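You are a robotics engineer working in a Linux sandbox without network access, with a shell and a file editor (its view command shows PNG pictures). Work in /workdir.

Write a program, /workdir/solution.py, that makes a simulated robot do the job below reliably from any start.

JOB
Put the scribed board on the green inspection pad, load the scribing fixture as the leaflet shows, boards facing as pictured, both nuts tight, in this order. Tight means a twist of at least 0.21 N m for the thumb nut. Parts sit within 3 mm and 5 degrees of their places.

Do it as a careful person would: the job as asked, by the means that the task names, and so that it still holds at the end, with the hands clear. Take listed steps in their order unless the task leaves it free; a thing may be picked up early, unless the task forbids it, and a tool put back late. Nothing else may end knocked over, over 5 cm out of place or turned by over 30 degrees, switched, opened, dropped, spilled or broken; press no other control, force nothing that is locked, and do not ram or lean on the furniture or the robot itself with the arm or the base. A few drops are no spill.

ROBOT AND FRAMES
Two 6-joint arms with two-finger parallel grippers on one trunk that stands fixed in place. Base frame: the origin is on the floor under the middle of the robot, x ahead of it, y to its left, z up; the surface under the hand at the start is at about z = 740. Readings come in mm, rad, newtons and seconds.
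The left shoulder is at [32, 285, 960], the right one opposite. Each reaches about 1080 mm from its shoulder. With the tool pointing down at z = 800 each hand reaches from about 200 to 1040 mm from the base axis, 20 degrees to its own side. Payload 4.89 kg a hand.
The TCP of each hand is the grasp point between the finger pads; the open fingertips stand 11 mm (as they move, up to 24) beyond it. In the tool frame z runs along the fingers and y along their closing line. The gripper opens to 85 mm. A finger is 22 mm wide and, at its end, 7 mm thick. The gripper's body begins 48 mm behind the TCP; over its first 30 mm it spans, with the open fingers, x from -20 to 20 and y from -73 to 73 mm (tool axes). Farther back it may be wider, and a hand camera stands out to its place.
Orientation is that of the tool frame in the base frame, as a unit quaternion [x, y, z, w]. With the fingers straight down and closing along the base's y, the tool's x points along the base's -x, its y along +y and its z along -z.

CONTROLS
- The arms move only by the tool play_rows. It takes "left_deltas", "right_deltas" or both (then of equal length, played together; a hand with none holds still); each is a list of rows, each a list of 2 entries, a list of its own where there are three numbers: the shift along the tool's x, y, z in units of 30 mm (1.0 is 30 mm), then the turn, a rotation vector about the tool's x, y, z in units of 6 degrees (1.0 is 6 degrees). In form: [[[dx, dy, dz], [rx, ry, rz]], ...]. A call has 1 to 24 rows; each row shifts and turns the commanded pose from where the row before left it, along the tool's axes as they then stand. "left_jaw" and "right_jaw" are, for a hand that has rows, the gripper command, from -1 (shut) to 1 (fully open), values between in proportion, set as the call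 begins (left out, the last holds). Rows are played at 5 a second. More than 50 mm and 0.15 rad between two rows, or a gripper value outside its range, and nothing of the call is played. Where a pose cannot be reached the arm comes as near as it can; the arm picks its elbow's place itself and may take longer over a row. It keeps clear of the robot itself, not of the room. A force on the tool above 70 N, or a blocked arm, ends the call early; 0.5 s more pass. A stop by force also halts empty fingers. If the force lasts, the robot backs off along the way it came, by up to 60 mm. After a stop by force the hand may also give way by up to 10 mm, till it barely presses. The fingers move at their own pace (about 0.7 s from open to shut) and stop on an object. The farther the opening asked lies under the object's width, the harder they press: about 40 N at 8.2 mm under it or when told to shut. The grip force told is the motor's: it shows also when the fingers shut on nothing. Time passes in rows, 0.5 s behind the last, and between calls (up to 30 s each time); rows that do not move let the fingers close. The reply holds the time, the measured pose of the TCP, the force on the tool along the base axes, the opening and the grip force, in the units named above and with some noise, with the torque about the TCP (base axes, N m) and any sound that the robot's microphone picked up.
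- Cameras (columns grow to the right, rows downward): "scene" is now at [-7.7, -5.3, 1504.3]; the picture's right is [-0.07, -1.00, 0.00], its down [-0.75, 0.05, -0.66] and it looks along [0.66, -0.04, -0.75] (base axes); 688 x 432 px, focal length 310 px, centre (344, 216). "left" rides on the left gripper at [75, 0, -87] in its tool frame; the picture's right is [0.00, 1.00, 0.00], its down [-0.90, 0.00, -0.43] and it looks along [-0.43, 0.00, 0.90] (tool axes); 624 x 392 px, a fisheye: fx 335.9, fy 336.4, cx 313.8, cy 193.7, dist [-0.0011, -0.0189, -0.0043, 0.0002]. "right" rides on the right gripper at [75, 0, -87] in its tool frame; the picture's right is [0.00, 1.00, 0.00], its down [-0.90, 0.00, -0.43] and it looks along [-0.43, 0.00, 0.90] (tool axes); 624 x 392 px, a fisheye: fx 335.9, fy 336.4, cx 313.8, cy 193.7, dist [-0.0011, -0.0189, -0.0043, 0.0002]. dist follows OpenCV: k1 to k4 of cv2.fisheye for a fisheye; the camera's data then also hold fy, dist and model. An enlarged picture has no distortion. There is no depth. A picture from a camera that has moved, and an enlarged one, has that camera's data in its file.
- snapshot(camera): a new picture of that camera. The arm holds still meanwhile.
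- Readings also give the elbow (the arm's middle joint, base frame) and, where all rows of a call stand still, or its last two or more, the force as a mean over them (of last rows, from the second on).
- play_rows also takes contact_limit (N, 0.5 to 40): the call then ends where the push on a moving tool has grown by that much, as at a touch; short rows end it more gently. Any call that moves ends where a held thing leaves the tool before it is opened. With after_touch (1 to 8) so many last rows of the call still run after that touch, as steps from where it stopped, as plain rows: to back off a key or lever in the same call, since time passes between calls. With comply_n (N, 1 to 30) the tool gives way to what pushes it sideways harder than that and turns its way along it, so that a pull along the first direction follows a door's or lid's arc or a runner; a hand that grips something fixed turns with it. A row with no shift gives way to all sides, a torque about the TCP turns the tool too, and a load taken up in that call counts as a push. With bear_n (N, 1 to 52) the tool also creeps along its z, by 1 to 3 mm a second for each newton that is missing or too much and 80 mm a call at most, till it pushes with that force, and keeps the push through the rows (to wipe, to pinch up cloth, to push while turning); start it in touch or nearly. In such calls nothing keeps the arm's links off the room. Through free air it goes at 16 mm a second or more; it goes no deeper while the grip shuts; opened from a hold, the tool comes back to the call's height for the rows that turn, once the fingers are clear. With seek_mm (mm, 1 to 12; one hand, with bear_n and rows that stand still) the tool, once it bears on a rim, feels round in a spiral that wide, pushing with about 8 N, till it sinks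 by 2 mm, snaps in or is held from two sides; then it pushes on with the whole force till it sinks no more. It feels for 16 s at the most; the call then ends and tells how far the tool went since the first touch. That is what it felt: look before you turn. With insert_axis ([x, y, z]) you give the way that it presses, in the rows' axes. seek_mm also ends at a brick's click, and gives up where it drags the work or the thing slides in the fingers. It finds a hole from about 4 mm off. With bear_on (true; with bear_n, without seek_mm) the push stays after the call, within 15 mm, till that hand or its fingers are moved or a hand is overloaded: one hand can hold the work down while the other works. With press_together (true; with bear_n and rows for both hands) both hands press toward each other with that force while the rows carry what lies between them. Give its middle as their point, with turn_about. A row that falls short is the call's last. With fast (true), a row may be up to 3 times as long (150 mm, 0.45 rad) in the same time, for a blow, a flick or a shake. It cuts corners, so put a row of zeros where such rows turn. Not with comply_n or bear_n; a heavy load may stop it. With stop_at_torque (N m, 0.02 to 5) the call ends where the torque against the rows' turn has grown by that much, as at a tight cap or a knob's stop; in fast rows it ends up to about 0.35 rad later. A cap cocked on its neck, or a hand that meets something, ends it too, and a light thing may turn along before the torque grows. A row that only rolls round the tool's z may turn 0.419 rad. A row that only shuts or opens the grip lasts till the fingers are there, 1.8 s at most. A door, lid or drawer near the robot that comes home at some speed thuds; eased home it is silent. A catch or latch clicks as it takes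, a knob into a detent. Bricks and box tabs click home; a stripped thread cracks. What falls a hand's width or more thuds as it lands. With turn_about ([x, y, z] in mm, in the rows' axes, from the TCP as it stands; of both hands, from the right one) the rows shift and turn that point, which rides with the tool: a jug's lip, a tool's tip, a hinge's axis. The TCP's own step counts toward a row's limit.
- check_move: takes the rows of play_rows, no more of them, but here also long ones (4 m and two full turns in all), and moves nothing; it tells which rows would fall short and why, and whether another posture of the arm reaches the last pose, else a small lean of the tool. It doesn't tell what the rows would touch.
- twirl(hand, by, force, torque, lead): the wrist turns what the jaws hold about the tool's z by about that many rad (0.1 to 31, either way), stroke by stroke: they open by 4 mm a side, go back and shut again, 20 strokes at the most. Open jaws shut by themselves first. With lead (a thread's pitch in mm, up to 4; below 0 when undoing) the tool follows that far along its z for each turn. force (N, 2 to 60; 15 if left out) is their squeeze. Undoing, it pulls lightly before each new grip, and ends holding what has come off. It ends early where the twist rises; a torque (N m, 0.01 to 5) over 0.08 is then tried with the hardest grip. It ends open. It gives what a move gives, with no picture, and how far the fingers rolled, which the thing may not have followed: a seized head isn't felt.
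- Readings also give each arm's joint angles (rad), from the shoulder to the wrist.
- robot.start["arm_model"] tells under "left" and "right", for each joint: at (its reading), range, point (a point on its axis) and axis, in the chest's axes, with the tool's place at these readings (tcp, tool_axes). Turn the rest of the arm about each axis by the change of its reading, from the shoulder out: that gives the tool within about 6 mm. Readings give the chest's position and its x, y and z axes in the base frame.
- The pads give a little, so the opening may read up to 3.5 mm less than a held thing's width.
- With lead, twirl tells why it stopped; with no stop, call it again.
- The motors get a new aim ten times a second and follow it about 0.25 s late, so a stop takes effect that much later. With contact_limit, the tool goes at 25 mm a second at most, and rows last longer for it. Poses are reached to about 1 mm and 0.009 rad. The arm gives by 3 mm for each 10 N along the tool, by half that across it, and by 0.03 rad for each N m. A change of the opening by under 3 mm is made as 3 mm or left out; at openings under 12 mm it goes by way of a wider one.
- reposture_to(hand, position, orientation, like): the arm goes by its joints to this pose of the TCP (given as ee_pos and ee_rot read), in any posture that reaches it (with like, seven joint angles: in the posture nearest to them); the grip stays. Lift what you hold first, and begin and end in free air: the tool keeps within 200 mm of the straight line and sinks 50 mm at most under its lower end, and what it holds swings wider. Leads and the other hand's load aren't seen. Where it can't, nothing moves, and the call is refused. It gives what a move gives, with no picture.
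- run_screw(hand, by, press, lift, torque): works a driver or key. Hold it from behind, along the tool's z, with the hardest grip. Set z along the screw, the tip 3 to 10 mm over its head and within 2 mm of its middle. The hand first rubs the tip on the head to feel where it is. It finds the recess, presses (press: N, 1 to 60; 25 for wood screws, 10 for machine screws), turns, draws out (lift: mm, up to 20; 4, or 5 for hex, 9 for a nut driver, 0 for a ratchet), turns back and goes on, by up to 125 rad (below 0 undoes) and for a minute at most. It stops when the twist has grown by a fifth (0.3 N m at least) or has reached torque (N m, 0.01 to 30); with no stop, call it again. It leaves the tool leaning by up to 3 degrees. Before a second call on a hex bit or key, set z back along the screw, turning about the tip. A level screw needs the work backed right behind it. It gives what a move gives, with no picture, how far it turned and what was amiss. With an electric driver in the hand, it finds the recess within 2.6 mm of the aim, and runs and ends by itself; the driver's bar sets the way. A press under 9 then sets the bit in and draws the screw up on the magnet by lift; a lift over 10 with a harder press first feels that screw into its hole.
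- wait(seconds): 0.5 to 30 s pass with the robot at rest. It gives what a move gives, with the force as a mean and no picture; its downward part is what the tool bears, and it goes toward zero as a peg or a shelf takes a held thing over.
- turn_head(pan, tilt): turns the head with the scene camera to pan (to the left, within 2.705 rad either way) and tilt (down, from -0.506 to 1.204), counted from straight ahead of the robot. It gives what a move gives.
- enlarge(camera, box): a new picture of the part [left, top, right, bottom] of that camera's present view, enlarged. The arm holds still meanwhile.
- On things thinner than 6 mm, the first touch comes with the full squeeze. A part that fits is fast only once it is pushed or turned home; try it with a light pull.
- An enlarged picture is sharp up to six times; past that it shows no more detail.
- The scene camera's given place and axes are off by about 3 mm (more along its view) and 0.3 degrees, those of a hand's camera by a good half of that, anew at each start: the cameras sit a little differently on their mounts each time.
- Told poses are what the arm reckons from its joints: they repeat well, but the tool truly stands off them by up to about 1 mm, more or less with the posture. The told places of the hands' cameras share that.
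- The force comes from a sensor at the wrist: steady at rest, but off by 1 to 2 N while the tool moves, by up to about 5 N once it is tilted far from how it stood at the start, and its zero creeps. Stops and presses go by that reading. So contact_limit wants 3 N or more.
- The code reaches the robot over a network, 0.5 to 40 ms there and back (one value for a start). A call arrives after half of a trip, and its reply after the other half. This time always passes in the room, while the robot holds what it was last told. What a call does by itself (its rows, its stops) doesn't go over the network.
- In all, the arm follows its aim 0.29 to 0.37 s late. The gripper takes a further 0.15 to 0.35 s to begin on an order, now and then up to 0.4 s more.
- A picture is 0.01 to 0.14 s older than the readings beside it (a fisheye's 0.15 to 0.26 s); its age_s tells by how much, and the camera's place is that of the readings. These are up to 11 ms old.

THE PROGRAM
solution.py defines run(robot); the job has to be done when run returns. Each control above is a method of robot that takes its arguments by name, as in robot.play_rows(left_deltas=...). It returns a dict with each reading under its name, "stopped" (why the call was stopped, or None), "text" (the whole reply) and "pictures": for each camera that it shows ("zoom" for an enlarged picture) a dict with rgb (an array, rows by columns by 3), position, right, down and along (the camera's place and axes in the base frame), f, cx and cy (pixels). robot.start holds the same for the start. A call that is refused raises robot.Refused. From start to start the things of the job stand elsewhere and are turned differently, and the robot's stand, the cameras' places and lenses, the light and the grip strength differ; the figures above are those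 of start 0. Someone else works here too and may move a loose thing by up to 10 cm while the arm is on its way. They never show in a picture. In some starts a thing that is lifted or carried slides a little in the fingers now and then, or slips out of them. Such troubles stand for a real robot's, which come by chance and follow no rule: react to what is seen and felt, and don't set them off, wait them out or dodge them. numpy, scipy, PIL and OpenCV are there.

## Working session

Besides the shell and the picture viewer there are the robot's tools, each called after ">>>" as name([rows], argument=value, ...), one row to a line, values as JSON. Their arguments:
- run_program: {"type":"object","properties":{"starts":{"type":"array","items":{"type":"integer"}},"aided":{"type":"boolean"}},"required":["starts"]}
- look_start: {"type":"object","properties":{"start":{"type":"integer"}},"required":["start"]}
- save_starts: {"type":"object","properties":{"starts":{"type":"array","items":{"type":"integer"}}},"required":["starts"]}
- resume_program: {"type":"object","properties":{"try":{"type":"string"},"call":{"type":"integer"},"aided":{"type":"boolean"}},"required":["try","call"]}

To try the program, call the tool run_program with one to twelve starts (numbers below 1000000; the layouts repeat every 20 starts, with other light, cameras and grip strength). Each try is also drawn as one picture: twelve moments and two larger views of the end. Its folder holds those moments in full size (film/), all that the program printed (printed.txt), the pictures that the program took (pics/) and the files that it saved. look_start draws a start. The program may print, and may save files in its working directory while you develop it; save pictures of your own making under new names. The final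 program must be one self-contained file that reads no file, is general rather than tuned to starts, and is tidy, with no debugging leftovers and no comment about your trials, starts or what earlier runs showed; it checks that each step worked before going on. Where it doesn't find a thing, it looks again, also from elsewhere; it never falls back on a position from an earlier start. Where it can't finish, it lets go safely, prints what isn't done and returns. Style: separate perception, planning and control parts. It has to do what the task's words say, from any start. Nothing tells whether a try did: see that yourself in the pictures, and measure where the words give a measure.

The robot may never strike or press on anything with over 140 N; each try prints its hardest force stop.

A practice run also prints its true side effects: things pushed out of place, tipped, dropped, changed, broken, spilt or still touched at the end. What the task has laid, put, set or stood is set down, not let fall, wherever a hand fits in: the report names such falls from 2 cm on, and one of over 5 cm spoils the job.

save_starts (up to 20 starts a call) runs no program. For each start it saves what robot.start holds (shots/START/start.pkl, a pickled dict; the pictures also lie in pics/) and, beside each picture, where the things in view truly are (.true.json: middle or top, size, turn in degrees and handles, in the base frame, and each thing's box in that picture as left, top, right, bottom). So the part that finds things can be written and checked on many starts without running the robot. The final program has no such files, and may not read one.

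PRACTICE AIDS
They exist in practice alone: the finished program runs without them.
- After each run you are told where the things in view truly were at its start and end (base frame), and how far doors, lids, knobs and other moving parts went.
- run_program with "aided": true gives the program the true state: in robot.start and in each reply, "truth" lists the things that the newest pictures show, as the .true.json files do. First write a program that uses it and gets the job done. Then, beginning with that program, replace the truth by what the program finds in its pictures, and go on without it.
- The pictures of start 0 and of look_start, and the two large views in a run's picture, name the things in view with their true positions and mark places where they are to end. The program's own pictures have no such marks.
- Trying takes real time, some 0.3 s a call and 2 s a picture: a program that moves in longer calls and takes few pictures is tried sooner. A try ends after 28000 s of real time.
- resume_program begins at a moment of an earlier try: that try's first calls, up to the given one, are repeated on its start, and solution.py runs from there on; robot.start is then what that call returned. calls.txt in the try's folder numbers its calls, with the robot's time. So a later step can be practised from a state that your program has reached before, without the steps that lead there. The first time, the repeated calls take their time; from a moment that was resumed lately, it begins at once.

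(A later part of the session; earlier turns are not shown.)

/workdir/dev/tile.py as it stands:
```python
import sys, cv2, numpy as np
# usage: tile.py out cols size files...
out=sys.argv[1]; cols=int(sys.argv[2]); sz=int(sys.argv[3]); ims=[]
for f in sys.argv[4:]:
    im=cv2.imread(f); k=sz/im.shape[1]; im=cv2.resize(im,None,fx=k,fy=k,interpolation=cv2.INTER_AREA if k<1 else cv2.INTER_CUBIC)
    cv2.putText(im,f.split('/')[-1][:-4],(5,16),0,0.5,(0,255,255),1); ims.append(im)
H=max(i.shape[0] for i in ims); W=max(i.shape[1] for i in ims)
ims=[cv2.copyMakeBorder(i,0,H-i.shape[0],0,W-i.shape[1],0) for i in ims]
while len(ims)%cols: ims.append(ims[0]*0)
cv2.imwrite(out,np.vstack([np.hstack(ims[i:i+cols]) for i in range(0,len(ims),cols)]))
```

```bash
        points = np.vstack([points, slab_points(HANDLE_HALF, HANDLE_HEIGHT)])
    return apply(frame, points)


def finger_clearance(tool, opening, width, obstacles):
    """Least distance to the obstacles while the hand comes down and shuts on a width.

    It is negative by as much as the hand would have to stay higher.
    """
    boxes = np.stack([gripper_boxes(opening), gripper_boxes(width)])
    low, high = boxes[:, :, 0].min(0), boxes[:, :, 1].max(0)
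    points = apply(inverse(tool), obstacles)[:, None]
    aside = np.linalg.norm(np.maximum(np.maximum(low - points, points - high), 0)[..., :2], axis=-1)
    below = points[..., 2] - high[:, 2]
    return np.where(aside > 0, np.hypot(aside, np.maximum(below, 0)), below).min(initial=99.0)


def ease(tool, wrist, fixture):
    """How well a pose suits the arm: wrist off its stop, hand off the leaflet, camera in front."""
    return (200 * min(wrist.margin(tool) - 0.12, 0) + 0.3 * min(leaflet_clearance(tool, fixture) - 20, 0) -
            0.5 * abs(hand_yaw(tool)))


def plan_grasp(kind, part, obstacles, wrist, fixture, goal):
    """The grasp with most room that suits the arm, both here and at the part's goal."""
    grip = GRIPS[kind.name]
    obstacles = obstacles[np.linalg.norm(obstacles[:, :2] - part[:2, 3], axis=1) < 85]
    options = []
    for yaw in grip.yaws:
        for depth in grip.depths:
            in_part = hand_pose((0, 0, tip_reach(grip.width) - depth), yaw)
            tool = part @ in_part
            lowest = apply(tool, corners(11, grip.width / 2 + 7, (tip_reach(grip.width),)))[:, 2].min()
            merit = 0.5 * depth + ease(tool, wrist, fixture) + 6 * min(lowest - TABLE_Z, 0)
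            if len(kind.twins) == 1:
                merit += 2 * ease(goal @ in_part, wrist, fixture)
            for play in (12.0, 6.0):
                room = finger_clearance(tool, grip.width + play, grip.width, obstacles)
                options.append((merit + 6 * min(room, 2.0) + min(room, 4.0) + 0.15 * play,
                                Grasp(tool, grip.width + play, room)))
    return max(options, key=lambda option: option[0])[1]


def plan_placing(kind, held, goal, wrist, fixture):
    """Of the poses in which the part is at its goal, the one that suits the arm best."""
    return max((goal @ pose(yaw=yaw) for yaw in kind.twins),
               key=lambda twin: ease(twin @ inverse(held), wrist, fixture))


def free_spot(kind, obstacles, fixture, near):
    """The pose of a part set down on a bare stretch of the table, close to a given place."""
    spots = np.mgrid[TABLE_X[0] + 90:fixture[0, 3] + 20:20, TABLE_Y[0] + 90:TABLE_Y[1] - 90:20].reshape(2, -1).T
    room = cKDTree(obstacles[:, :2]).query(spots)[0] - np.hypot(*kind.size[:2])
    best = np.argmax(np.minimum(room, 50) - 0.05 * np.linalg.norm(spots - near[:2], axis=1))
    return pose((*spots[best], TABLE_Z + kind.size[2]))


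def in_the_way(nut, fixture, pad):
    """Whether a loose nut lies where boards, mask or the scribed board have to go."""
    return bool(in_rectangles(*apply(inverse(fixture), nut[:3, 3])[:2], [(0, 0, *BASE_HALF)], NUT_RADIUS + 3) or
                distance(nut, pad) < 60)


EOF
sed -i 's/^from scipy.spatial.transform import Rotation/from scipy.spatial import cKDTree\nfrom scipy.spatial.transform import Rotation/' src/10_geometry.py
python3 - <<'EOF'
c=open('/workdir/src/40_control.py').read()
c=c.replace('''        self.aim = self.pose
        self.wrist =''','''        self.aim = self.pose
        self.load = None
        self.wrist =''')
c=c.replace('''    """One arm with its gripper and camera. aim is the pose last asked of it."""''','''    """One arm with its gripper and camera.

    aim is the pose last asked of it; load is what it holds, with its pose in the tool frame.
    """''')
c=c.replace('''STILL = [[0.0, 0.0, 0.0], [0.0, 0.0, 0.0]]
''','''STILL = [[0.0, 0.0, 0.0], [0.0, 0.0, 0.0]]

Load = namedtuple("Load", "kind pose")
''')
c=c.replace('''    def jaws(self, opening):
''','''    def press(self, force, **options):
        """Push on along the tool, giving way to the sides."""
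        self._play([STILL] * 7, bear_n=force, **options)
        self.rest()
        self.aim = self.pose

    def grips(self, width):
        return abs(self.opening - width) < 4.5 and self.grip_force > 5

    def jaws(self, opening):
''')
c=c.replace('''        self._read(self.robot.twirl(hand=self.side, **options))
        self.aim = self.pose
        return self.reply
''','''        """Turn what is between the jaws; returns why it stopped, if it did."""
        stopped = self._read(self.robot.twirl(hand=self.side, **options))
        self.aim = self.pose
        return stopped
''')
c=c.replace('''        self.force = np.array(reply[f"{self.side}_wrist_force"])
        self.torque = np.array(reply[f"{self.side}_torque"])
''','''        self.force = np.array(reply[f"{self.side}_wrist_force"])
''')
c=c.replace('''        self.reply = reply
''','')
open('/workdir/src/40_control.py','w').write(c)
EOF
cat > src/50_task.py <<'EOF'
# =============================================================================
# The job
# =============================================================================

ATTEMPTS = 6
TIGHT = 0.3


class Bench:
    """What is known of the work place: the fixture, and where the other things were last seen."""

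    def __init__(self, robot, hands):
        self.robot, self.hands = robot, hands
        self.camera = Camera(robot, "scene")
        self.fixture = None
        self.seen = {kind.name: [] for kind in (BOARD, SCRIBED, PIN, MASK, NUT, HOLDER, PAD)}
        self.placed = []

    def park(self):
        for hand in self.hands:
            hand.move(route(hand.aim, hand_pose(PARKING[hand.side]), hand.wrist, self.fixture))

    def survey(self, kinds, pan=0.0):
        """Look over the whole table with the head's camera, the hands out of the way."""
        self.park()
        self.robot.turn_head(pan=pan, tilt=0.85)
        self.camera.lens = self.robot.snapshot(camera="scene")["pictures"]["scene"]
        half = np.ptp(TABLE_X) / 2, np.ptp(TABLE_Y) / 6
        centres = [np.array([np.mean(TABLE_X), np.mean(TABLE_Y) + side * 2 * half[1], TABLE_Z]) for side in (0, -1, 1)]
        views = [self.camera.view(camera_pose(self.camera.lens), centre + corners(half[0], half[1] + 70))
                 for centre in centres]

        def matches(pattern, height, apart):
            found = [(item, view) for view, centre in zip(views, centres)
                     for item in match(view, pattern, centre + (0, 0, height), np.add(half, 10), apart)]
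            return sorted(found, key=lambda pair: -pair[0].score)

        if self.fixture is None:
            found = matches(FIXTURE_PATTERN, NEST_HEIGHT, 100)
            if not found:
                raise Trouble("the fixture is not in sight")
            self.fixture = found[0][0].pose
        for kind in kinds:
            poses = []
            for item, view in matches(kind.pattern, kind.heights[0], 1.4 * min(kind.size[:2])):
                if (on_bench(view, item.pose, self.fixture) and not self.is_fitting(kind, item.pose, 22) and
                        all(distance(item.pose, other) > min(kind.size[:2]) for other in poses)):
                    poses.append(item.pose)
            self.seen[kind.name] = poses[:len(NESTS) + 2] if kind in (BOARD, NUT) else poses[:1]

    def is_fitting(self, kind, frame, reach):
        """Whether what was seen is a part already in its place, or a bush taken for a nut."""
        known = [goal for other, goal in self.placed if other is kind]
        if kind is NUT:
            known += [self.fixture @ pose((*bush, 0)) for bush in BUSHES]
        return any(distance(frame, goal) < reach for goal in known)

    def note(self, view, kind, place, half):
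        """Replace what was known of a kind round a place by what a close view shows."""
        found = [frame for frame in recognise(view, kind, place, (half, half))
                 if on_bench(view, frame, self.fixture) and not self.is_fitting(kind, frame, 6)]
        kept = [frame for frame in self.seen[kind.name]
                if np.abs(frame[:2, 3] - place[:2]).max() > half - 30 and
                all(distance(frame, other) > 30 for other in found)]
        self.seen[kind.name] = found + kept
        return found

    def forget(self, kind, frame):
        self.seen[kind.name] = [other for other in self.seen[kind.name] if distance(other, frame) > 8]

    def obstacles(self, but=None):
        things = self.placed + [(kind, frame) for kind in (BOARD, SCRIBED, PIN, MASK, NUT, HOLDER, PAD)
                                for frame in self.seen[kind.name] if frame is not but]
        return np.vstack([apply(self.fixture, fixture_points())] + [part_points(*thing) for thing in things])


class Worker:
    """One hand's skills. Its fixture is the fixture's pose as this hand reckons it."""

    def __init__(self, hand, bench):
        self.hand, self.bench = hand, bench
        self.fixture = None

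    def travel(self, target):
        hand = self.hand
        load = np.hypot(*hand.load.kind.size[:2]) if hand.load else 0.0
        hand.move(route(hand.aim, target, hand.wrist, self.bench.fixture, load), 25.0 if load else 40.0)

    def calibrate(self):
        """Measure the fixture and the camera's mounting from the nests' dots and one touch."""
        hand, fixture, sightings = self.hand, self.bench.fixture, []
        hand.jaws(85)
        for yaw, height in ((0.0, 150), (1.3, 130), (-1.3, 130), (0.0, 90)):
            self.travel(fixture @ hand_pose((-10, 0, height), yaw))
            view = hand.view(apply(fixture, corners(75, 100)))
            if not sightings:
                pattern = FIXTURE_PATTERN._replace(step=1.0, yaws=yaw_of(fixture) + degrees(-4, 5, 1))
                found = match(view, pattern, fixture[:3, 3], (30, 30), 100)
                if not found:
                    raise Trouble("the fixture is not where it seemed to be")
                fixture = found[0].pose
            sightings.append((view, *find_dots(view, fixture)))
        if min(len(indices) for _, indices, _ in sightings) < 5:
            raise Trouble("the nests do not show clearly")
        mount, fixture, _ = calibrate(sightings, fixture)
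        bare = np.bincount(sightings[-1][1] // 3, minlength=len(NESTS))
        hand.jaws(14)
        spot = fixture @ hand_pose((*NESTS[len(NESTS) - 1 - bare[::-1].argmax()], tip_reach(14)))
        self.travel(raised(spot, 10))
        touched = hand.feel(raised(spot, -6), step=1.0)
        hand.rest()
        height = hand.pose[2, 3] - tip_reach(hand.opening)
        hand.move([raised(hand.aim, 30)])
        mount, fixture, miss = calibrate(sightings, raised(fixture, height - fixture[2, 3]))
        if not touched or miss > 0.5:
            raise Trouble("the fixture could not be measured")
        hand.camera.mount = mount
        self.fixture = self.bench.fixture = fixture

    # ---- Finding

    def look(self, kind, place, half=120.0):
        """Look round a place for loose things of a kind, and at what lies next to them."""
        hand, bench = self.hand, self.bench
        if hand.opening < 70 and kind in (NUT, MASK, PIN):
            hand.jaws(85)
        self.travel(look_pose(place, self.fixture, LOOK_Z + 40 * (kind is MASK)))
        view = hand.view(place + corners(*2 * [half + 0.5 * max(kind.size[:2]) + 40 * (kind is PIN)]))
        found = bench.note(view, kind, place, half)
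        for other in (HOLDER, MASK, NUT):
            near = [frame for frame in bench.seen[other.name]
                    if any(distance(frame, part) < max(other.size) + 60 for part in found)]
            if other is not kind and near:
                for frame in recognise(view, other, near[0][:3, 3], (30, 30))[:1]:
                    bench.forget(other, near[0])
                    bench.seen[other.name].insert(0, frame)
        return sorted(found, key=lambda frame: distance(frame, pose(place)))

    def places_to_look(self, kind):
        clues = (PIN, HOLDER) if kind is PIN else (kind,)
        for survey in (False, True):
            if survey:
                self.bench.survey(clues[-1:])
            yield from [frame[:3, 3] for clue in clues for frame in self.bench.seen[clue.name]]
        for place in search_places():
            if np.linalg.norm(place[:2] - self.hand.wrist.origin) < 900:
                yield place

    def find(self, kind):
        for place in self.places_to_look(kind):
            found = self.look(kind, place)
            if found:
                return found[0]
        raise Impasse(f"no {kind.name} can be found")

    def inspect(self, kind, expected):
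        return measure(self.hand.view(box_points(kind, expected)), kind, expected)

    # ---- Picking and placing

    def pick(self, kind, seen, goal):
        hand, grip = self.hand, GRIPS[kind.name]
        part = resting(seen)
        grasp = plan_grasp(kind, part, self.bench.obstacles(seen), hand.wrist, self.fixture, goal)
        hover = 12 + max(grip.depths) + HANDLE_HEIGHT * (kind is MASK)
        hand.jaws(grasp.opening)
        self.travel(raised(grasp.pose, hover))
        closer = self.inspect(kind, part)
        if closer is None or distance(closer, part) > 7:
            raise Trouble(f"the {kind.name} is no longer where it was")
        target = resting(closer) @ inverse(part) @ grasp.pose
        hand.settle(raised(target, hover))
        if hand.feel(target, step=3.0) and hand.pose[2, 3] - target[2, 3] > max(grip.depths[0] - 2, 3):
            raise Trouble(f"the fingers do not get down to the {kind.name}")
        hand.jaws(grip.width - grip.squeeze)
        if not hand.grips(grip.width):
            raise Trouble(f"the {kind.name} is not between the fingers")
        hand.load = Load(kind, inverse(hand.pose) @ closer)
        self.bench.forget(kind, seen)
        hand.move([raised(hand.aim, 25)], 5.0)
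        self.check_load()

    def check_load(self):
        """Measure anew how the load sits in the fingers; returns its pose in the room."""
        hand, kind = self.hand, self.hand.load.kind
        held = kind._replace(outline=pin_outline(PIN_LENGTH)) if kind is PIN else kind
        part = self.inspect(held, hand.pose @ hand.load.pose) if hand.grips(GRIPS[kind.name].width) else None
        if part is None:
            raise Trouble(f"the {kind.name} is not held as it should be")
        hand.load = Load(kind, inverse(hand.pose) @ part)
        return part

    def lower(self, goal, slack=1.5):
        """Bring the load down to its goal; returns whether it got there."""
        hand, kind = self.hand, self.hand.load.kind
        lead_in = GRIPS[kind.name].lead_in
        goal = plan_placing(kind, hand.load.pose, goal, hand.wrist, self.fixture)
        if distance(hand.pose @ hand.load.pose, goal) > 10:
            self.travel(raised(goal, lead_in + 8) @ inverse(hand.load.pose))
        else:
            hand.move([raised(goal, lead_in + 8) @ inverse(hand.load.pose)], 5.0)
        self.check_load()
        target = goal @ inverse(hand.load.pose)
        hand.settle(raised(target, lead_in))
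        hand.feel(raised(target, -1.5), limit=5.0, step=1.0)
        hand.rest()
        for options in ({"comply_n": 2}, {"comply_n": 2}, {"seek_mm": 4}):
            if hand.pose[2, 3] - target[2, 3] < slack or not hand.grips(GRIPS[kind.name].width):
                break
            hand.press(6, **options)
        return self.check_load()[2, 3] - goal[2, 3] < slack + 0.5

    def let_go(self):
        hand = self.hand
        hand.jaws(min(hand.opening + 11, 85))
        hand.load = None
        hand.move([raised(hand.aim, 30)], 8.0)

    def place(self, goal, slack=1.5):
        kind = self.hand.load.kind
        if not any(self.lower(goal, slack) for _ in range(3)):
            raise Trouble(f"the {kind.name} does not go into its place")
        part = self.hand.pose @ self.hand.load.pose
        self.let_go()
        self.bench.seen[kind.name].insert(0, part)
        return part

    def set_aside(self):
        """Put the load down on a bare stretch of the table."""
        kind = self.hand.load.kind
        self.place(free_spot(kind, self.bench.obstacles(), self.fixture, self.hand.pose[:3, 3]), 6.0)

    def recover(self):
        """Get the hand empty and clear after a mishap, noting where a lost part may lie."""
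        hand = self.hand
        hand.rest()
        hand.aim = hand.pose
        if hand.load and hand.grips(GRIPS[hand.load.kind.name].width):
            spot = free_spot(hand.load.kind, self.bench.obstacles(), self.fixture, hand.pose[:3, 3])
            target = hand_pose(spot[:3, 3], hand_yaw(hand.pose))
            self.travel(raised(target, 60))
            hand.feel(raised(target, -hand.load.kind.size[2]), step=2.0)
        if hand.load:
            self.bench.seen[hand.load.kind.name].insert(0, levelled(hand.pose @ hand.load.pose))
        self.let_go()

    def persist(self, action):
        """Try a step till it works."""
        for attempt in range(ATTEMPTS):
            try:
                if attempt:
                    self.recover()
                return action()
            except Trouble as trouble:
                print(f"Trying again: {trouble}")
                last = trouble
        raise Impasse(last)

    def confirm(self, kind, expected, goal):
        """Check with the camera that a part rests at its goal, and book it as placed."""
        part = self.inspect(kind, expected)
        if part is None or not is_seated(kind, part, goal):
            raise Trouble(f"the {kind.name} does not rest in its place")
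        self.bench.forget(kind, expected)
        self.bench.placed.append((kind, part))

    def fetch(self, kind, goal, slack=1.5):
        def once():
            self.pick(kind, self.find(kind), goal)
            self.confirm(kind, self.place(goal, slack), goal)
        self.persist(once)

    # ---- Nuts

    def grip_nut(self, stud):
        """Put the open fingers round the nut on a stud; returns how high it stands over its seat."""
        hand, grip = self.hand, GRIPS[NUT.name]
        seat = self.fixture @ pose((*stud, MASK_SEAT + NUT_HEIGHT))
        above = hand_pose(seat[:3, 3] + (0, 0, tip_reach(grip.width) + 18), hand_yaw(hand.pose))
        if distance(hand.pose, seat) > 10:
            hand.jaws(grip.width + 13)
            self.travel(hand_pose(above[:3, 3]))
        view = hand.view(box_points(NUT, raised(seat, 6), 12))
        found = [measure(view, NUT, raised(seat, height)) for height in (0, 5, 10)]
        found = [nut for nut in found if nut is not None and distance(nut, seat) < 3]
        if not found:
            self.bench.seen[NUT.name].insert(0, seat)
            raise Trouble("the thumb nut is not on its stud")
        height = np.median([nut[2, 3] for nut in found]) - seat[2, 3]
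        depth = min(grip.depths[0] + 1, NUT_HEIGHT - 3)
        target = hand_pose(seat[:3, 3] + (0, 0, height + tip_reach(grip.width) - depth), hand_yaw(hand.pose))
        hand.settle(raised(target, max(hand.pose[2, 3] - target[2, 3], 0)))
        hand.feel(target, step=3.0)
        return height

    def tighten(self, stud):
        """Run the nut on a stud down till it is tight on its seat."""
        heights = []
        for _ in range(8):
            heights.append(self.grip_nut(stud))
            stopped = self.hand.twirl(by=15, force=15, torque=TIGHT, lead=THREAD_PITCH)
            if stopped and "torque asked" in stopped:
                self.hand.move([raised(self.hand.aim, 25)], 8.0)
                return
        raise Trouble("the thumb nut does not come tight")

    def fit_nut(self, stud):
        def once():
            start = self.fixture @ pose((*stud, STUD_TOP + NUT_HEIGHT - 3))
            self.pick(NUT, self.find(NUT), start)
            if not any(self.lower(start) for _ in range(3)):
                raise Trouble("the thumb nut does not go onto its stud")
            self.hand.load = None
            self.hand.twirl(by=9, force=15, torque=TIGHT, lead=THREAD_PITCH)
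            self.tighten(stud)
            seat = self.fixture @ pose((*stud, MASK_SEAT + NUT_HEIGHT))
            self.confirm(NUT, seat, seat)
        self.persist(once)


def resting(frame):
    """The pose without a tilt that is too small to be real."""
    return levelled(frame) if tilt_of(frame) < 0.07 else frame


def is_seated(kind, part, goal):
    twist = min(abs(wrap(yaw_of(part) - yaw_of(goal) - yaw)) for yaw in kind.twins)
    aside = 12.0 if kind is SCRIBED else 2.2
    return (distance(part, goal) < aside and abs(part[2, 3] - goal[2, 3]) < 2.0 and
            tilt_of(part) < 0.06 and (twist < 0.06 or kind is SCRIBED))


class Job:
    """The steps of the job: boards with the left hand, all else with the right."""

    def __init__(self, robot):
        hands = Hand(robot, "left"), Hand(robot, "right")
        self.bench = Bench(robot, hands)
        self.left, self.right = (Worker(hand, self.bench) for hand in hands)
        self.steps = [("measuring the fixture", self.prepare),
                      ("clearing loose nuts away", self.clear_nuts),
                      ("the scribed board on the pad", self.unload),
                      ("six boards in the nests", self.load_boards),
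                      ("two pins in the bushes", self.insert_pins),
                      ("the mask on the pins", self.lay_mask),
                      ("both nuts tight", self.fit_nuts)]

    def prepare(self):
        self.bench.survey((BOARD, SCRIBED, MASK, NUT, HOLDER, PAD))
        for worker in (self.left, self.right):
            self.bench.park()
            worker.persist(worker.calibrate)

    def clear_nuts(self):
        worker = self.right
        pad = worker.persist(lambda: worker.find(PAD))

        def clear_one():
            nuts = [nut for nut in worker.look(NUT, apply(worker.fixture, (-20, 0, -NEST_HEIGHT)), 170)
                    if in_the_way(nut, worker.fixture, pad)]
            if nuts:
                worker.pick(NUT, nuts[0], nuts[0])
                worker.set_aside()
            return bool(nuts)

        for _ in range(ATTEMPTS):
            if not worker.persist(clear_one):
                return
        raise Impasse("a thumb nut stays in the way")

    def unload(self):
        self.bench.park()
        pad = self.bench.seen[PAD.name][0]
        self.left.fetch(SCRIBED, raised(pad, BOARD_THICKNESS), 4.5)

    def load_boards(self):
        for nest in NESTS:
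            self.left.fetch(BOARD, self.left.fixture @ pose((*nest, BOARD_THICKNESS)))

    def insert_pins(self):
        self.bench.park()
        for bush in BUSHES:
            self.right.fetch(PIN, self.right.fixture @ pose((*bush, BASE_TOP + PIN_LENGTH)))

    def lay_mask(self):
        self.right.fetch(MASK, self.right.fixture @ pose((0, 0, MASK_SEAT)))

    def fit_nuts(self):
        for stud in STUDS:
            self.right.fit_nut(stud)

    def run(self):
        while self.steps:
            self.steps[0][1]()
            self.steps.pop(0)

    def stand_clear(self):
        for worker in (self.left, self.right):
            if worker.hand.load:
                worker.recover()
        self.bench.park()


def run(robot):
    job = Job(robot)
    try:
        job.run()
    except (Impasse, Trouble, robot.Refused) as reason:
        print(f"Stopped: {reason}. Not done: {'; '.join(name for name, _ in job.steps)}.")
    try:
        job.stand_clear()
    except (Trouble, robot.Refused) as reason:
        print(f"The hands are not parked: {reason}")
EOF
cat > dev/dbg.py <<'EOF'


# ---- development aids
import pickle, time as _time
np.set_printoptions(precision=2, suppress=True, linewidth=220)
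_st = {"n": 0, "calls": 0, "t": 0}
_logf = open("log.txt", "w")
def P(f):
    if f is None: return "None"
    return "[%.2f %.2f %.2f|%.1f %.1f %.1f]" % (*f[:3, 3], *np.degrees(Rotation.from_matrix(pose(yaw=-yaw_of(f))[:3, :3] @ f[:3, :3]).as_rotvec()[:2]), np.degrees(yaw_of(f)))
_print = print
def log(*a):
    _print("#%d %.0fs" % (_st["calls"], _st["t"]), *[round(float(x), 2) if isinstance(x, (float, np.floating)) else x for x in a], flush=True, file=_logf)
def print(*a):
    log("PRINT", *a); _print("#%d" % _st["calls"], *a)
def _savev(view, name, kind=None, frames=()):
    im = np.clip(view.rgb, 0, 255).astype(np.uint8)[..., ::-1].copy()
    for frame in frames:
        for e in kind.outline(apply(inverse(frame), view.eye)):
            pts = apply(frame, e.points)
            if len(pts):
                for (u, v), s in zip(view.project(pts), view.sees(pts)):
                    if abs(u) < 2000 and abs(v) < 2000:
                        cv2.circle(im, (int(u * 16), int(v * 16)), 16, (0, 255, 0) if s else (0, 0, 255), -1, cv2.LINE_AA, 4)
    name = "d%03d_%s" % (_st["calls"], name)
    cv2.imwrite(name + ".jpg", im, [cv2.IMWRITE_JPEG_QUALITY, 80])
    lens = {k: v for k, v in view.lens.items() if k != "rgb"}
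    pickle.dump(dict(call=_st["calls"], lens=lens, pose=view.pose, tool=view.tool, opening=view.opening, frames=list(frames), kind=kind and kind.name,
                     gains=np.mean(view.rgb, (0, 1)) / np.mean(view.lens["rgb"], (0, 1))), open(name + ".pkl", "wb"))
_fits = []
_fit_outline = fit_outline
def fit_outline(*a, **k):
    f = _fit_outline(*a, **k); _fits.append(round(f.support, 2)); return f
_measure = measure
def measure(view, kind, expected, *a, **k):
    _fits.clear(); r = _measure(view, kind, expected, *a, **k)
    log("measure", kind.name.split()[-1], P(r), "rel", P(None if r is None else inverse(expected) @ r), _fits,
        "tool", P(None if r is None else POINT_DOWN @ inverse(view.tool) @ r), "open", view.opening)
    _savev(view, "m_" + kind.name.split()[-1], kind, [expected if r is None else r]); return r
_recognise = recognise
def recognise(view, kind, centre, half, *a, **k):
    _fits.clear(); r = _recognise(view, kind, centre, half, *a, **k)
    log("recognise", kind.name.split()[-1], np.round(centre[:2]), [P(f) for f in r], _fits[:16])
    _savev(view, "r_" + kind.name.split()[-1], kind, r); return r
_calibrate = calibrate
def calibrate(s, f):
    r = _calibrate(s, f); log("calib", [len(x[1]) for x in s], P(r[0]), P(r[1]), r[2]); return r
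_plan_grasp = plan_grasp
def plan_grasp(kind, part, *a, **k):
    g = _plan_grasp(kind, part, *a, **k); log("grasp", kind.name, P(g.pose @ POINT_DOWN), "dz", g.pose[2, 3] - part[2, 3], [round(float(x), 1) for x in g[1:]]); return g
def _wrap(cls, name, show):
    f = getattr(cls, name)
    def g(self, *a, **k):
        r = f(self, *a, **k); show(self, r, *a, **k); return r
    setattr(cls, name, g)
_wrap(Bench, "survey", lambda s, r, kinds, *a, **k: log("survey", P(s.fixture), {k.name.split()[-1] + str(i): np.round(f[:2, 3]).tolist() for k in kinds for i, f in enumerate(s.seen[k.name])}))
_wrap(Hand, "feel", lambda s, r, t, *a, **k: log("feel", r, s.pose[:3, 3] - t[:3, 3], s.force))
_wrap(Hand, "press", lambda s, r, *a, **k: log("press", a, k, P(s.pose @ POINT_DOWN), s.force))
_wrap(Hand, "twirl", lambda s, r, *a, **k: log("twirl", k, r, P(s.pose @ POINT_DOWN), _st.get("extra")))
class _Spy:
    def __init__(s, robot):
        s._r = robot; s.start = robot.start; s.Refused = robot.Refused; s.last = {}
    def __getattr__(s, name):
        f = getattr(s._r, name)
        def call(**kw):
            r = f(**kw); _st["calls"] += 1; _st["t"] = r.get("time_s", _st["t"])
            txt = r["text"]
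            _st["extra"] = [l for l in txt.split("\n") if l.startswith(("fingers", "strokes"))]
            if r.get("stopped") and "changed by as much" not in r["stopped"] and name != "twirl": log("STOP", r["stopped"], r.get("left_ee_pos"), r.get("right_ee_pos"))
            for l in txt.split("\n"):
                if "sound" in l or "heard" in l: log("SOUND", l)
            return r
        return call
_run = run
def run(robot):
    _run(_Spy(robot))
EOF
./build.sh
```

```text
1430 solution.py
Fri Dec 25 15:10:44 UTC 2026
```

>>> run_program(starts=[1,2])

```text
start 1: the program ran to its end; ended at 354 s after 269 calls; force stops 0; side effects: none; picture: runs/011_start1/film.png
truly, at the start (base frame, mm): scribed board middle [679.0, 30.0, 765.0], turned -90.0 degrees; green inspection pad top [565.0, 30.0, 742.0], turned 90.0 degrees; small copper board middle [682.0, 364.0, 759.0], turned -91.0 degrees; small copper board middle [679.0, 300.0, 759.0], turned 85.0 degrees; small copper board middle [676.0, 236.0, 759.0], turned -96.0 degrees; small copper board middle [610.0, 368.0, 759.0], turned 90.0 degrees; small copper board middle [607.0, 304.0, 759.0], turned -92.0 degrees; small copper board middle [604.0, 240.0, 759.0], turned 84.0 degrees; window mask middle [792.0, -339.0, 755.0], turned 109.0 degrees; locating pin middle [447.0, -150.0, 766.0], turned 115.0 degrees; locating pin middle [466.0, -190.0, 766.0], turned 115.0 degrees; thumb nut middle [691.0, -157.0, 747.0], turned -71.0 degrees; thumb nut middle [751.0, -146.0, 747.0], turned -94.0 degrees; feed plate middle [643.0, 302.0, 749.0], turned -93.0 degrees; pin holder middle [478.0, -215.0, 748.0], turned -65.0 degrees
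truly, at the end (base frame, mm): scribed board middle [565.0, 29.0, 743.0], turned -91.0 degrees; green inspection pad top [565.0, 30.0, 742.0], turned 90.0 degrees; small copper board middle [751.0, 94.0, 765.0], turned -90.0 degrees; small copper board middle [679.0, -34.0, 765.0], turned -90.0 degrees; small copper board middle [676.0, 236.0, 759.0], turned -96.0 degrees; small copper board middle [751.0, 30.0, 765.0], turned -90.0 degrees; small copper board middle [751.0, -34.0, 765.0], turned -90.0 degrees; small copper board middle [663.0, 59.0, 768.0], turned -45.0 degrees; window mask middle [792.0, -339.0, 755.0], turned 109.0 degrees; locating pin middle [447.0, -150.0, 766.0], turned 115.0 degrees; locating pin middle [466.0, -190.0, 766.0], turned 115.0 degrees; thumb nut middle [691.0, -157.0, 747.0], turned -71.0 degrees; thumb nut middle [751.0, -146.0, 747.0], turned -94.0 degrees; feed plate middle [643.0, 302.0, 749.0], turned -93.0 degrees; pin holder middle [478.0, -215.0, 748.0], turned -65.0 degrees; red board pack middle [625.0, -720.0, 750.0], turned -94.0 degrees
#194 Trying again: the left hand did not arrive: stopped in row 23 (left hand): the held thing left the tool; the commanded pose is now the measured one
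#210 Trying again: the copper board is not between the fingers
#225 Trying again: the copper board is not between the fingers
#239 Trying again: the copper board is not between the fingers
#253 Trying again: the copper board is not between the fingers
#267 Trying again: the copper board is not between the fingers
#267 Stopped: the copper board is not between the fingers. Not done: six boards in the nests; two pins in the bushes; the mask on the pins; both nuts tight.

start 2: the program ran to its end; ended at 279 s after 204 calls; force stops 0; side effects: none; picture: runs/011_start2/film.png
truly, at the start (base frame, mm): scribed board middle [679.0, 30.0, 765.0], turned -90.0 degrees; green inspection pad top [565.0, 30.0, 742.0], turned 90.0 degrees; small copper board middle [673.0, 342.0, 759.0], turned -119.0 degrees; small copper board middle [640.0, 287.0, 759.0], turned 57.0 degrees; small copper board middle [607.0, 232.0, 759.0], turned -124.0 degrees; small copper board middle [611.0, 379.0, 759.0], turned 62.0 degrees; small copper board middle [578.0, 324.0, 759.0], turned -120.0 degrees; small copper board middle [545.0, 269.0, 759.0], turned 56.0 degrees; window mask middle [865.0, -351.0, 755.0], turned 123.0 degrees; locating pin middle [607.0, -133.0, 766.0], turned 111.0 degrees; locating pin middle [623.0, -175.0, 766.0], turned 111.0 degrees; thumb nut middle [741.0, -78.0, 761.0], turned -73.0 degrees; thumb nut middle [638.0, -310.0, 747.0], turned 12.0 degrees; pin holder middle [633.0, -200.0, 748.0], turned -69.0 degrees; feed plate middle [609.0, 306.0, 749.0], turned -121.0 degrees; leaflet middle [924.0, 58.0, 873.0], turned -88.0 degrees
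truly, at the end (base frame, mm): scribed board middle [564.0, 30.0, 743.0], turned -89.0 degrees; green inspection pad top [565.0, 30.0, 742.0], turned 90.0 degrees; small copper board middle [673.0, 342.0, 759.0], turned -119.0 degrees; small copper board middle [640.0, 287.0, 759.0], turned 57.0 degrees; small copper board middle [607.0, 232.0, 759.0], turned -124.0 degrees; small copper board middle [611.0, 379.0, 759.0], turned 62.0 degrees; small copper board middle [705.0, 40.0, 769.0], turned -111.0 degrees; small copper board middle [545.0, 269.0, 759.0], turned 56.0 degrees; window mask middle [865.0, -351.0, 755.0], turned 123.0 degrees; locating pin middle [607.0, -133.0, 766.0], turned 111.0 degrees; locating pin middle [623.0, -175.0, 766.0], turned 111.0 degrees; thumb nut middle [518.0, -160.0, 747.0], turned -72.0 degrees; thumb nut middle [638.0, -310.0, 747.0], turned 12.0 degrees; feed plate middle [609.0, 306.0, 749.0], turned -121.0 degrees; pin holder middle [633.0, -200.0, 748.0], turned -69.0 degrees; red board pack middle [625.0, -720.0, 750.0], turned -94.0 degrees
#53 Trying again: the thumb nut is no longer where it was
#127 Trying again: the left hand did not arrive: stopped in row 16 (left hand): the held thing left the tool; the commanded pose is now the measured one
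#144 Trying again: the copper board is not between the fingers
#159 Trying again: the copper board is not between the fingers
#174 Trying again: the copper board is not between the fingers
#188 Trying again: the copper board is not between the fingers
#202 Trying again: the copper board is not between the fingers
#202 Stopped: the copper board is not between the fingers. Not done: six boards in the nests; two pins in the bushes; the mask on the pins; both nuts tight.
```

```bash
cd /workdir && cut -c1-230 runs/011_start1/log.txt | awk -F'[# ]' '$2<12 || ($2>20 && $2<66) || ($2>176 && $2<212)'; echo; cut -c1-230 runs/011_start2/log.txt | awk -F'[# ]' '($2>20 && $2<146)'
```

```text
#7 5s survey [710.00 30.00 764.00|0.0 0.0 0.0] {'board0': [674.0, 30.0], 'board1': [678.0, 363.0], 'board2': [606.0, 367.0], 'board3': [600.0, 240.0], 'board4': [675.0, 299.0], 'board5': [672.0, 236.0], 'board6': [579.0, 367.0], '
#23 34s feel True [ 0.63 -0.16  6.04] [-0.8 -0.5  0.8]
#25 36s calib [15, 15, 15, 15] [0.25 3.28 1.63|0.2 0.1 0.0] [714.83 30.03 764.06|-0.0 0.1 -0.2] 0.1
#37 56s calib [15, 15, 15, 15] [1.92 0.24 1.24|-0.2 -0.3 -0.2] [715.50 29.67 764.06|-0.1 -0.0 -0.0] 0.07
#41 63s feel True [-0.94 -0.25  6.25] [0.7 0.1 0.3]
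#43 65s calib [15, 15, 15, 15] [1.97 0.28 1.15|-0.2 -0.3 -0.2] [715.50 29.68 764.16|-0.2 -0.0 -0.0] 0.07
#45 67s recognise pad [561.  30.] ['[565.54 29.42 741.91|-0.0 -0.0 0.0]'] [1.0]
#49 72s recognise nut [696.  30.] [] [0.23, 0.2, 0.29]
#53 79s recognise board [674.  30.] ['[678.76 30.30 765.27|-0.2 0.0 -0.1]'] [1.0, 0.76, 1.0]
#53 79s grasp scribed board [678.76 30.30 783.92|0.0 0.0 -0.1] dz 18.65 [50.0, 7.0]
#57 83s measure board [679.02 30.09 765.69|0.0 0.4 -0.1] rel [0.26 -0.21 0.42|0.0 0.4 -0.0] [1.0] tool [1.67 0.71 -35.81|0.4 0.6 0.2] open 50.0
#62 90s feel False [-0.22 -0.39 -0.04] [-0.9 -0.5  0.4]
#180 234s measure board [679.23 -33.42 765.61|-0.1 0.1 -0.1] rel [0.33 0.06 -0.35|-0.2 0.2 -0.0] [1.0] tool [-0.05 0.28 -46.60|-0.8 0.4 179.6] open 48.6
#183 240s recognise board [603. 240.] ['[603.28 239.68 759.23|0.2 -0.0 174.1]', '[675.09 236.13 759.12|-0.1 0.1 -5.9]', '[701.73 233.54 758.01|-0.4 0.1 174.5]'] [1.0, 1.0, 1.0, 1.0, 1.0, 0.77, 1.0, 1.0, 0.41, 0.33, 0.4, 0.41, 1.0,
#183 240s grasp copper board [603.28 239.68 775.88|0.0 0.0 -5.9] dz 16.65 [50.0, 33.8]
#187 244s measure board [603.64 240.17 759.56|0.1 0.1 174.2] rel [-0.31 -0.52 0.33|0.1 0.1 0.0] [1.0] tool [0.16 0.46 -34.34|-0.0 -0.1 179.8] open 48.6
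#189 247s feel False [-0.04  0.33  0.39] [-0.3 -0.2  0.7]
#193 251s measure board [603.75 240.48 784.19|-0.7 0.3 174.1] rel [-0.48 -0.36 0.33|-0.8 0.1 -0.1] [0.96] tool [0.48 0.06 -16.81|-0.8 0.0 179.7] open 38.1
#194 256s STOP stopped in row 23 (left hand): the held thing left the tool; the commanded pose is now the measured one [672.9, 49.9, 850.6] [468.7, -429.3, 1039.6]
#194 256s PRINT Trying again: the left hand did not arrive: stopped in row 23 (left hand): the held thing left the tool; the commanded pose is now the measured one
#200 266s recognise board [672.  50.] ['[679.70 -35.02 762.19|-1.0 -0.2 -0.1]', '[753.34 28.81 761.28|-0.3 -0.5 -0.5]', '[662.49 60.19 764.00|8.0 7.9 46.5]', '[780.90 28.43 759.45|-0.1 0.4 179.6]', '[754.46 93.84 759.58|0.7 -1.0 -
#200 266s grasp copper board [666.59 60.26 784.65|8.0 7.9 46.5] dz 20.65 [44.0, -5.5]
#204 271s measure board [661.47 60.74 769.10|9.1 9.2 46.2] rel [-0.98 1.81 4.80|1.2 1.3 -0.4] [1.0, 1.0] tool [1.78 -0.96 -33.67|1.2 1.4 0.1] open 44.1
#208 276s feel False [ 0.21  0.24 -0.31] [-0.5  0.5  0.3]
#210 278s PRINT Trying again: the copper board is not between the fingers

#23 34s feel True [-0.03 -0.3   6.57] [ 0.8 -0.6  0.6]
#25 37s calib [15, 15, 14, 15] [3.65 1.68 -2.03|0.2 -0.4 1.4] [715.42 29.87 764.57|-0.1 0.1 -1.5] 0.13
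#37 57s calib [15, 13, 15, 15] [-0.39 0.69 -2.61|0.5 -0.2 -0.0] [715.98 29.77 764.57|0.0 0.1 0.0] 0.09
#41 65s feel True [-0.41  0.84  5.12] [ 0.3 -0.1  0.8]
#43 67s calib [15, 13, 15, 15] [-0.39 0.39 -1.87|0.5 -0.2 -0.0] [715.98 29.77 763.76|0.0 0.1 0.0] 0.09
#45 68s recognise pad [567.  35.] ['[564.92 29.52 741.91|-0.0 0.0 0.0]'] [1.0]
#49 73s recognise nut [696.  30.] ['[747.20 -83.80 757.77|-1.2 -1.4 -0.0]'] [0.9, 0.89, 0.59]
#49 73s grasp thumb nut [747.20 -83.80 777.38|0.0 0.0 -5.0] dz 19.62 [39.6, 0.1]
#53 79s measure nut None rel None [0.0, 0.41] tool None open 39.6
#53 79s PRINT Trying again: the thumb nut is no longer where it was
#61 88s recognise nut [696.  30.] ['[746.92 -83.11 758.29|-1.1 -1.2 0.0]'] [0.88, 0.86, 0.56]
#61 88s grasp thumb nut [746.92 -83.11 777.90|0.0 0.0 -5.0] dz 19.62 [39.6, 0.6]
#65 94s measure nut [742.79 -78.71 767.59|0.1 -1.2 0.0] rel [-4.14 4.39 9.30|0.1 -1.2 0.0] [0.05, 0.86] tool [-4.39 4.18 -32.60|0.2 -1.2 5.0] open 40.0
#67 97s feel False [-0.09 -0.29  0.09] [0.  0.1 0.4]
#71 102s measure nut [742.27 -78.46 793.02|0.0 -1.2 0.0] rel [-0.61 0.15 0.54|-0.1 -0.0 0.0] [0.95] tool [-0.46 0.34 -19.28|0.1 -1.2 5.0] open 26.5
#73 106s measure nut [519.63 -160.68 770.69|-0.2 -0.2 4.8] rel [0.26 -0.12 -0.04|-0.1 -0.2 -0.0] [0.95] tool [-0.19 0.24 -19.32|0.0 -1.4 5.0] open 26.5
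#77 112s feel False [ 0.15 -0.31  1.09] [ 0.3 -0.5  2.7]
#79 113s measure nut [520.38 -160.11 754.44|-0.2 -0.4 4.9] rel [0.17 0.25 0.25|0.0 -0.2 -0.0] [0.95] tool [-0.04 0.50 -19.06|0.1 -1.6 5.0] open 26.5
#86 122s recognise nut [696.  30.] [] []
#90 130s recognise board [682.  36.] ['[679.27 29.97 765.37|-0.3 -0.1 -1.4]'] [1.0, 0.76, 1.0]
#90 130s grasp scribed board [679.27 29.97 784.02|0.0 0.0 -1.4] dz 18.65 [50.0, 7.0]
#94 134s measure board [679.93 29.97 765.77|0.1 0.4 -1.4] rel [0.65 0.01 0.39|0.1 0.4 -0.0] [1.0] tool [2.28 0.68 -34.13|0.2 0.3 -0.3] open 50.4
#98 139s feel False [-0.73 -0.17 -0.02] [ 0.1 -0.3 -0.7]
#102 144s measure board [679.92 29.77 790.67|-0.3 0.1 -2.7] rel [-0.10 -0.10 0.20|-0.4 -0.3 -1.1] [1.0] tool [0.66 -0.06 -18.63|-0.8 -0.0 -1.1] open 37.9
#104 146s measure board [564.77 29.11 759.75|-0.0 -0.0 -0.2] rel [0.41 -0.10 -0.13|-0.1 0.0 -0.1] [1.0] tool [1.07 -0.17 -18.75|-0.8 -0.0 -1.1] open 37.9
#107 151s feel True [-0.06  0.4   4.94] [0.4 0.3 0.8]
#109 152s measure board [564.64 30.00 747.13|-0.0 -0.0 0.2] rel [-0.23 0.08 0.18|0.0 -0.0 0.0] [1.0] tool [0.84 -0.08 -18.57|-0.8 -0.0 -1.1] open 37.9
#113 156s measure board [564.75 30.04 743.61|0.1 0.2 -0.6] rel [0.11 0.05 -3.52|0.1 0.3 -0.9] [1.0] tool [1.04 -0.61 -51.58|-0.7 0.2 -2.0] open 48.9
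#115 159s recognise board [579. 329.] ['[543.74 270.08 759.32|-0.1 -0.1 144.6]', '[578.10 324.14 759.48|-0.0 0.2 -31.5]', '[604.48 231.44 758.97|0.0 0.3 -35.5]', '[612.42 378.17 759.65|0.0 -0.6 150.6]', '[673.06 339.47 759.36|-0.2
#115 159s grasp copper board [578.10 324.14 776.13|0.0 0.0 -31.5] dz 16.65 [50.0, 7.3]
#119 163s measure board [578.45 324.08 759.56|0.2 0.5 -31.4] rel [0.33 0.13 0.08|0.2 0.5 0.1] [1.0] tool [1.00 0.21 -35.24|-0.1 0.3 -0.2] open 48.9
#122 168s feel False [0.45 0.12 0.59] [0.1 0.2 0.4]
#126 172s measure board [577.82 324.14 784.00|0.7 0.6 -33.4] rel [0.00 0.31 0.54|0.6 0.1 -2.0] [1.0] tool [-0.32 0.01 -16.80|0.8 0.7 -1.7] open 37.9
#127 176s STOP stopped in row 16 (left hand): the held thing left the tool; the commanded pose is now the measured one [722.2, 20.1, 851.0] [469.4, -429.0, 1041.0]
#127 176s PRINT Trying again: the left hand did not arrive: stopped in row 16 (left hand): the held thing left the tool; the commanded pose is now the measured one
#133 182s recognise board [722.  20.] ['[704.55 40.46 767.72|4.3 -4.5 -16.3]'] [1.0, 0.44, 1.0, 1.0, 0.5, 0.29, 0.51, 0.28]
#133 182s grasp copper board [702.52 39.40 788.64|4.3 -4.5 -16.3] dz 20.93 [44.0, -2.6]
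#137 186s measure board [704.63 39.44 769.64|5.0 -4.2 -16.4] rel [0.52 -0.81 1.96|0.7 0.3 -0.2] [1.0] tool [-1.00 -2.55 -37.20|0.7 0.2 -0.4] open 45.2
#142 192s feel False [0.05 0.01 0.24] [-0.1  0.1  0.1]
#144 195s PRINT Trying again: the copper board is not between the fingers
```

```bash
cd /workdir && ls runs/011_start1/d19[0-9]*.jpg runs/011_start1/d20*.jpg runs/011_start2/d0[45]*.jpg runs/011_start2/d1[23]*.jpg
```

```text
runs/011_start1/d193_m_board.jpg
runs/011_start1/d200_r_board.jpg
runs/011_start1/d204_m_board.jpg
runs/011_start2/d045_r_pad.jpg
runs/011_start2/d049_r_nut.jpg
runs/011_start2/d053_m_nut.jpg
runs/011_start2/d126_m_board.jpg
runs/011_start2/d133_r_board.jpg
runs/011_start2/d137_m_board.jpg
```

```bash
cd /workdir && A=runs/011_start1; B=runs/011_start2; python3 dev/tile.py out/a.png 3 440 $A/d183_r*.jpg $A/d200_r*.jpg $A/d204_m*.jpg $B/d049_r*.jpg $B/d133_r*.jpg $B/d137_m*.jpg
```

```text
(no output)
```

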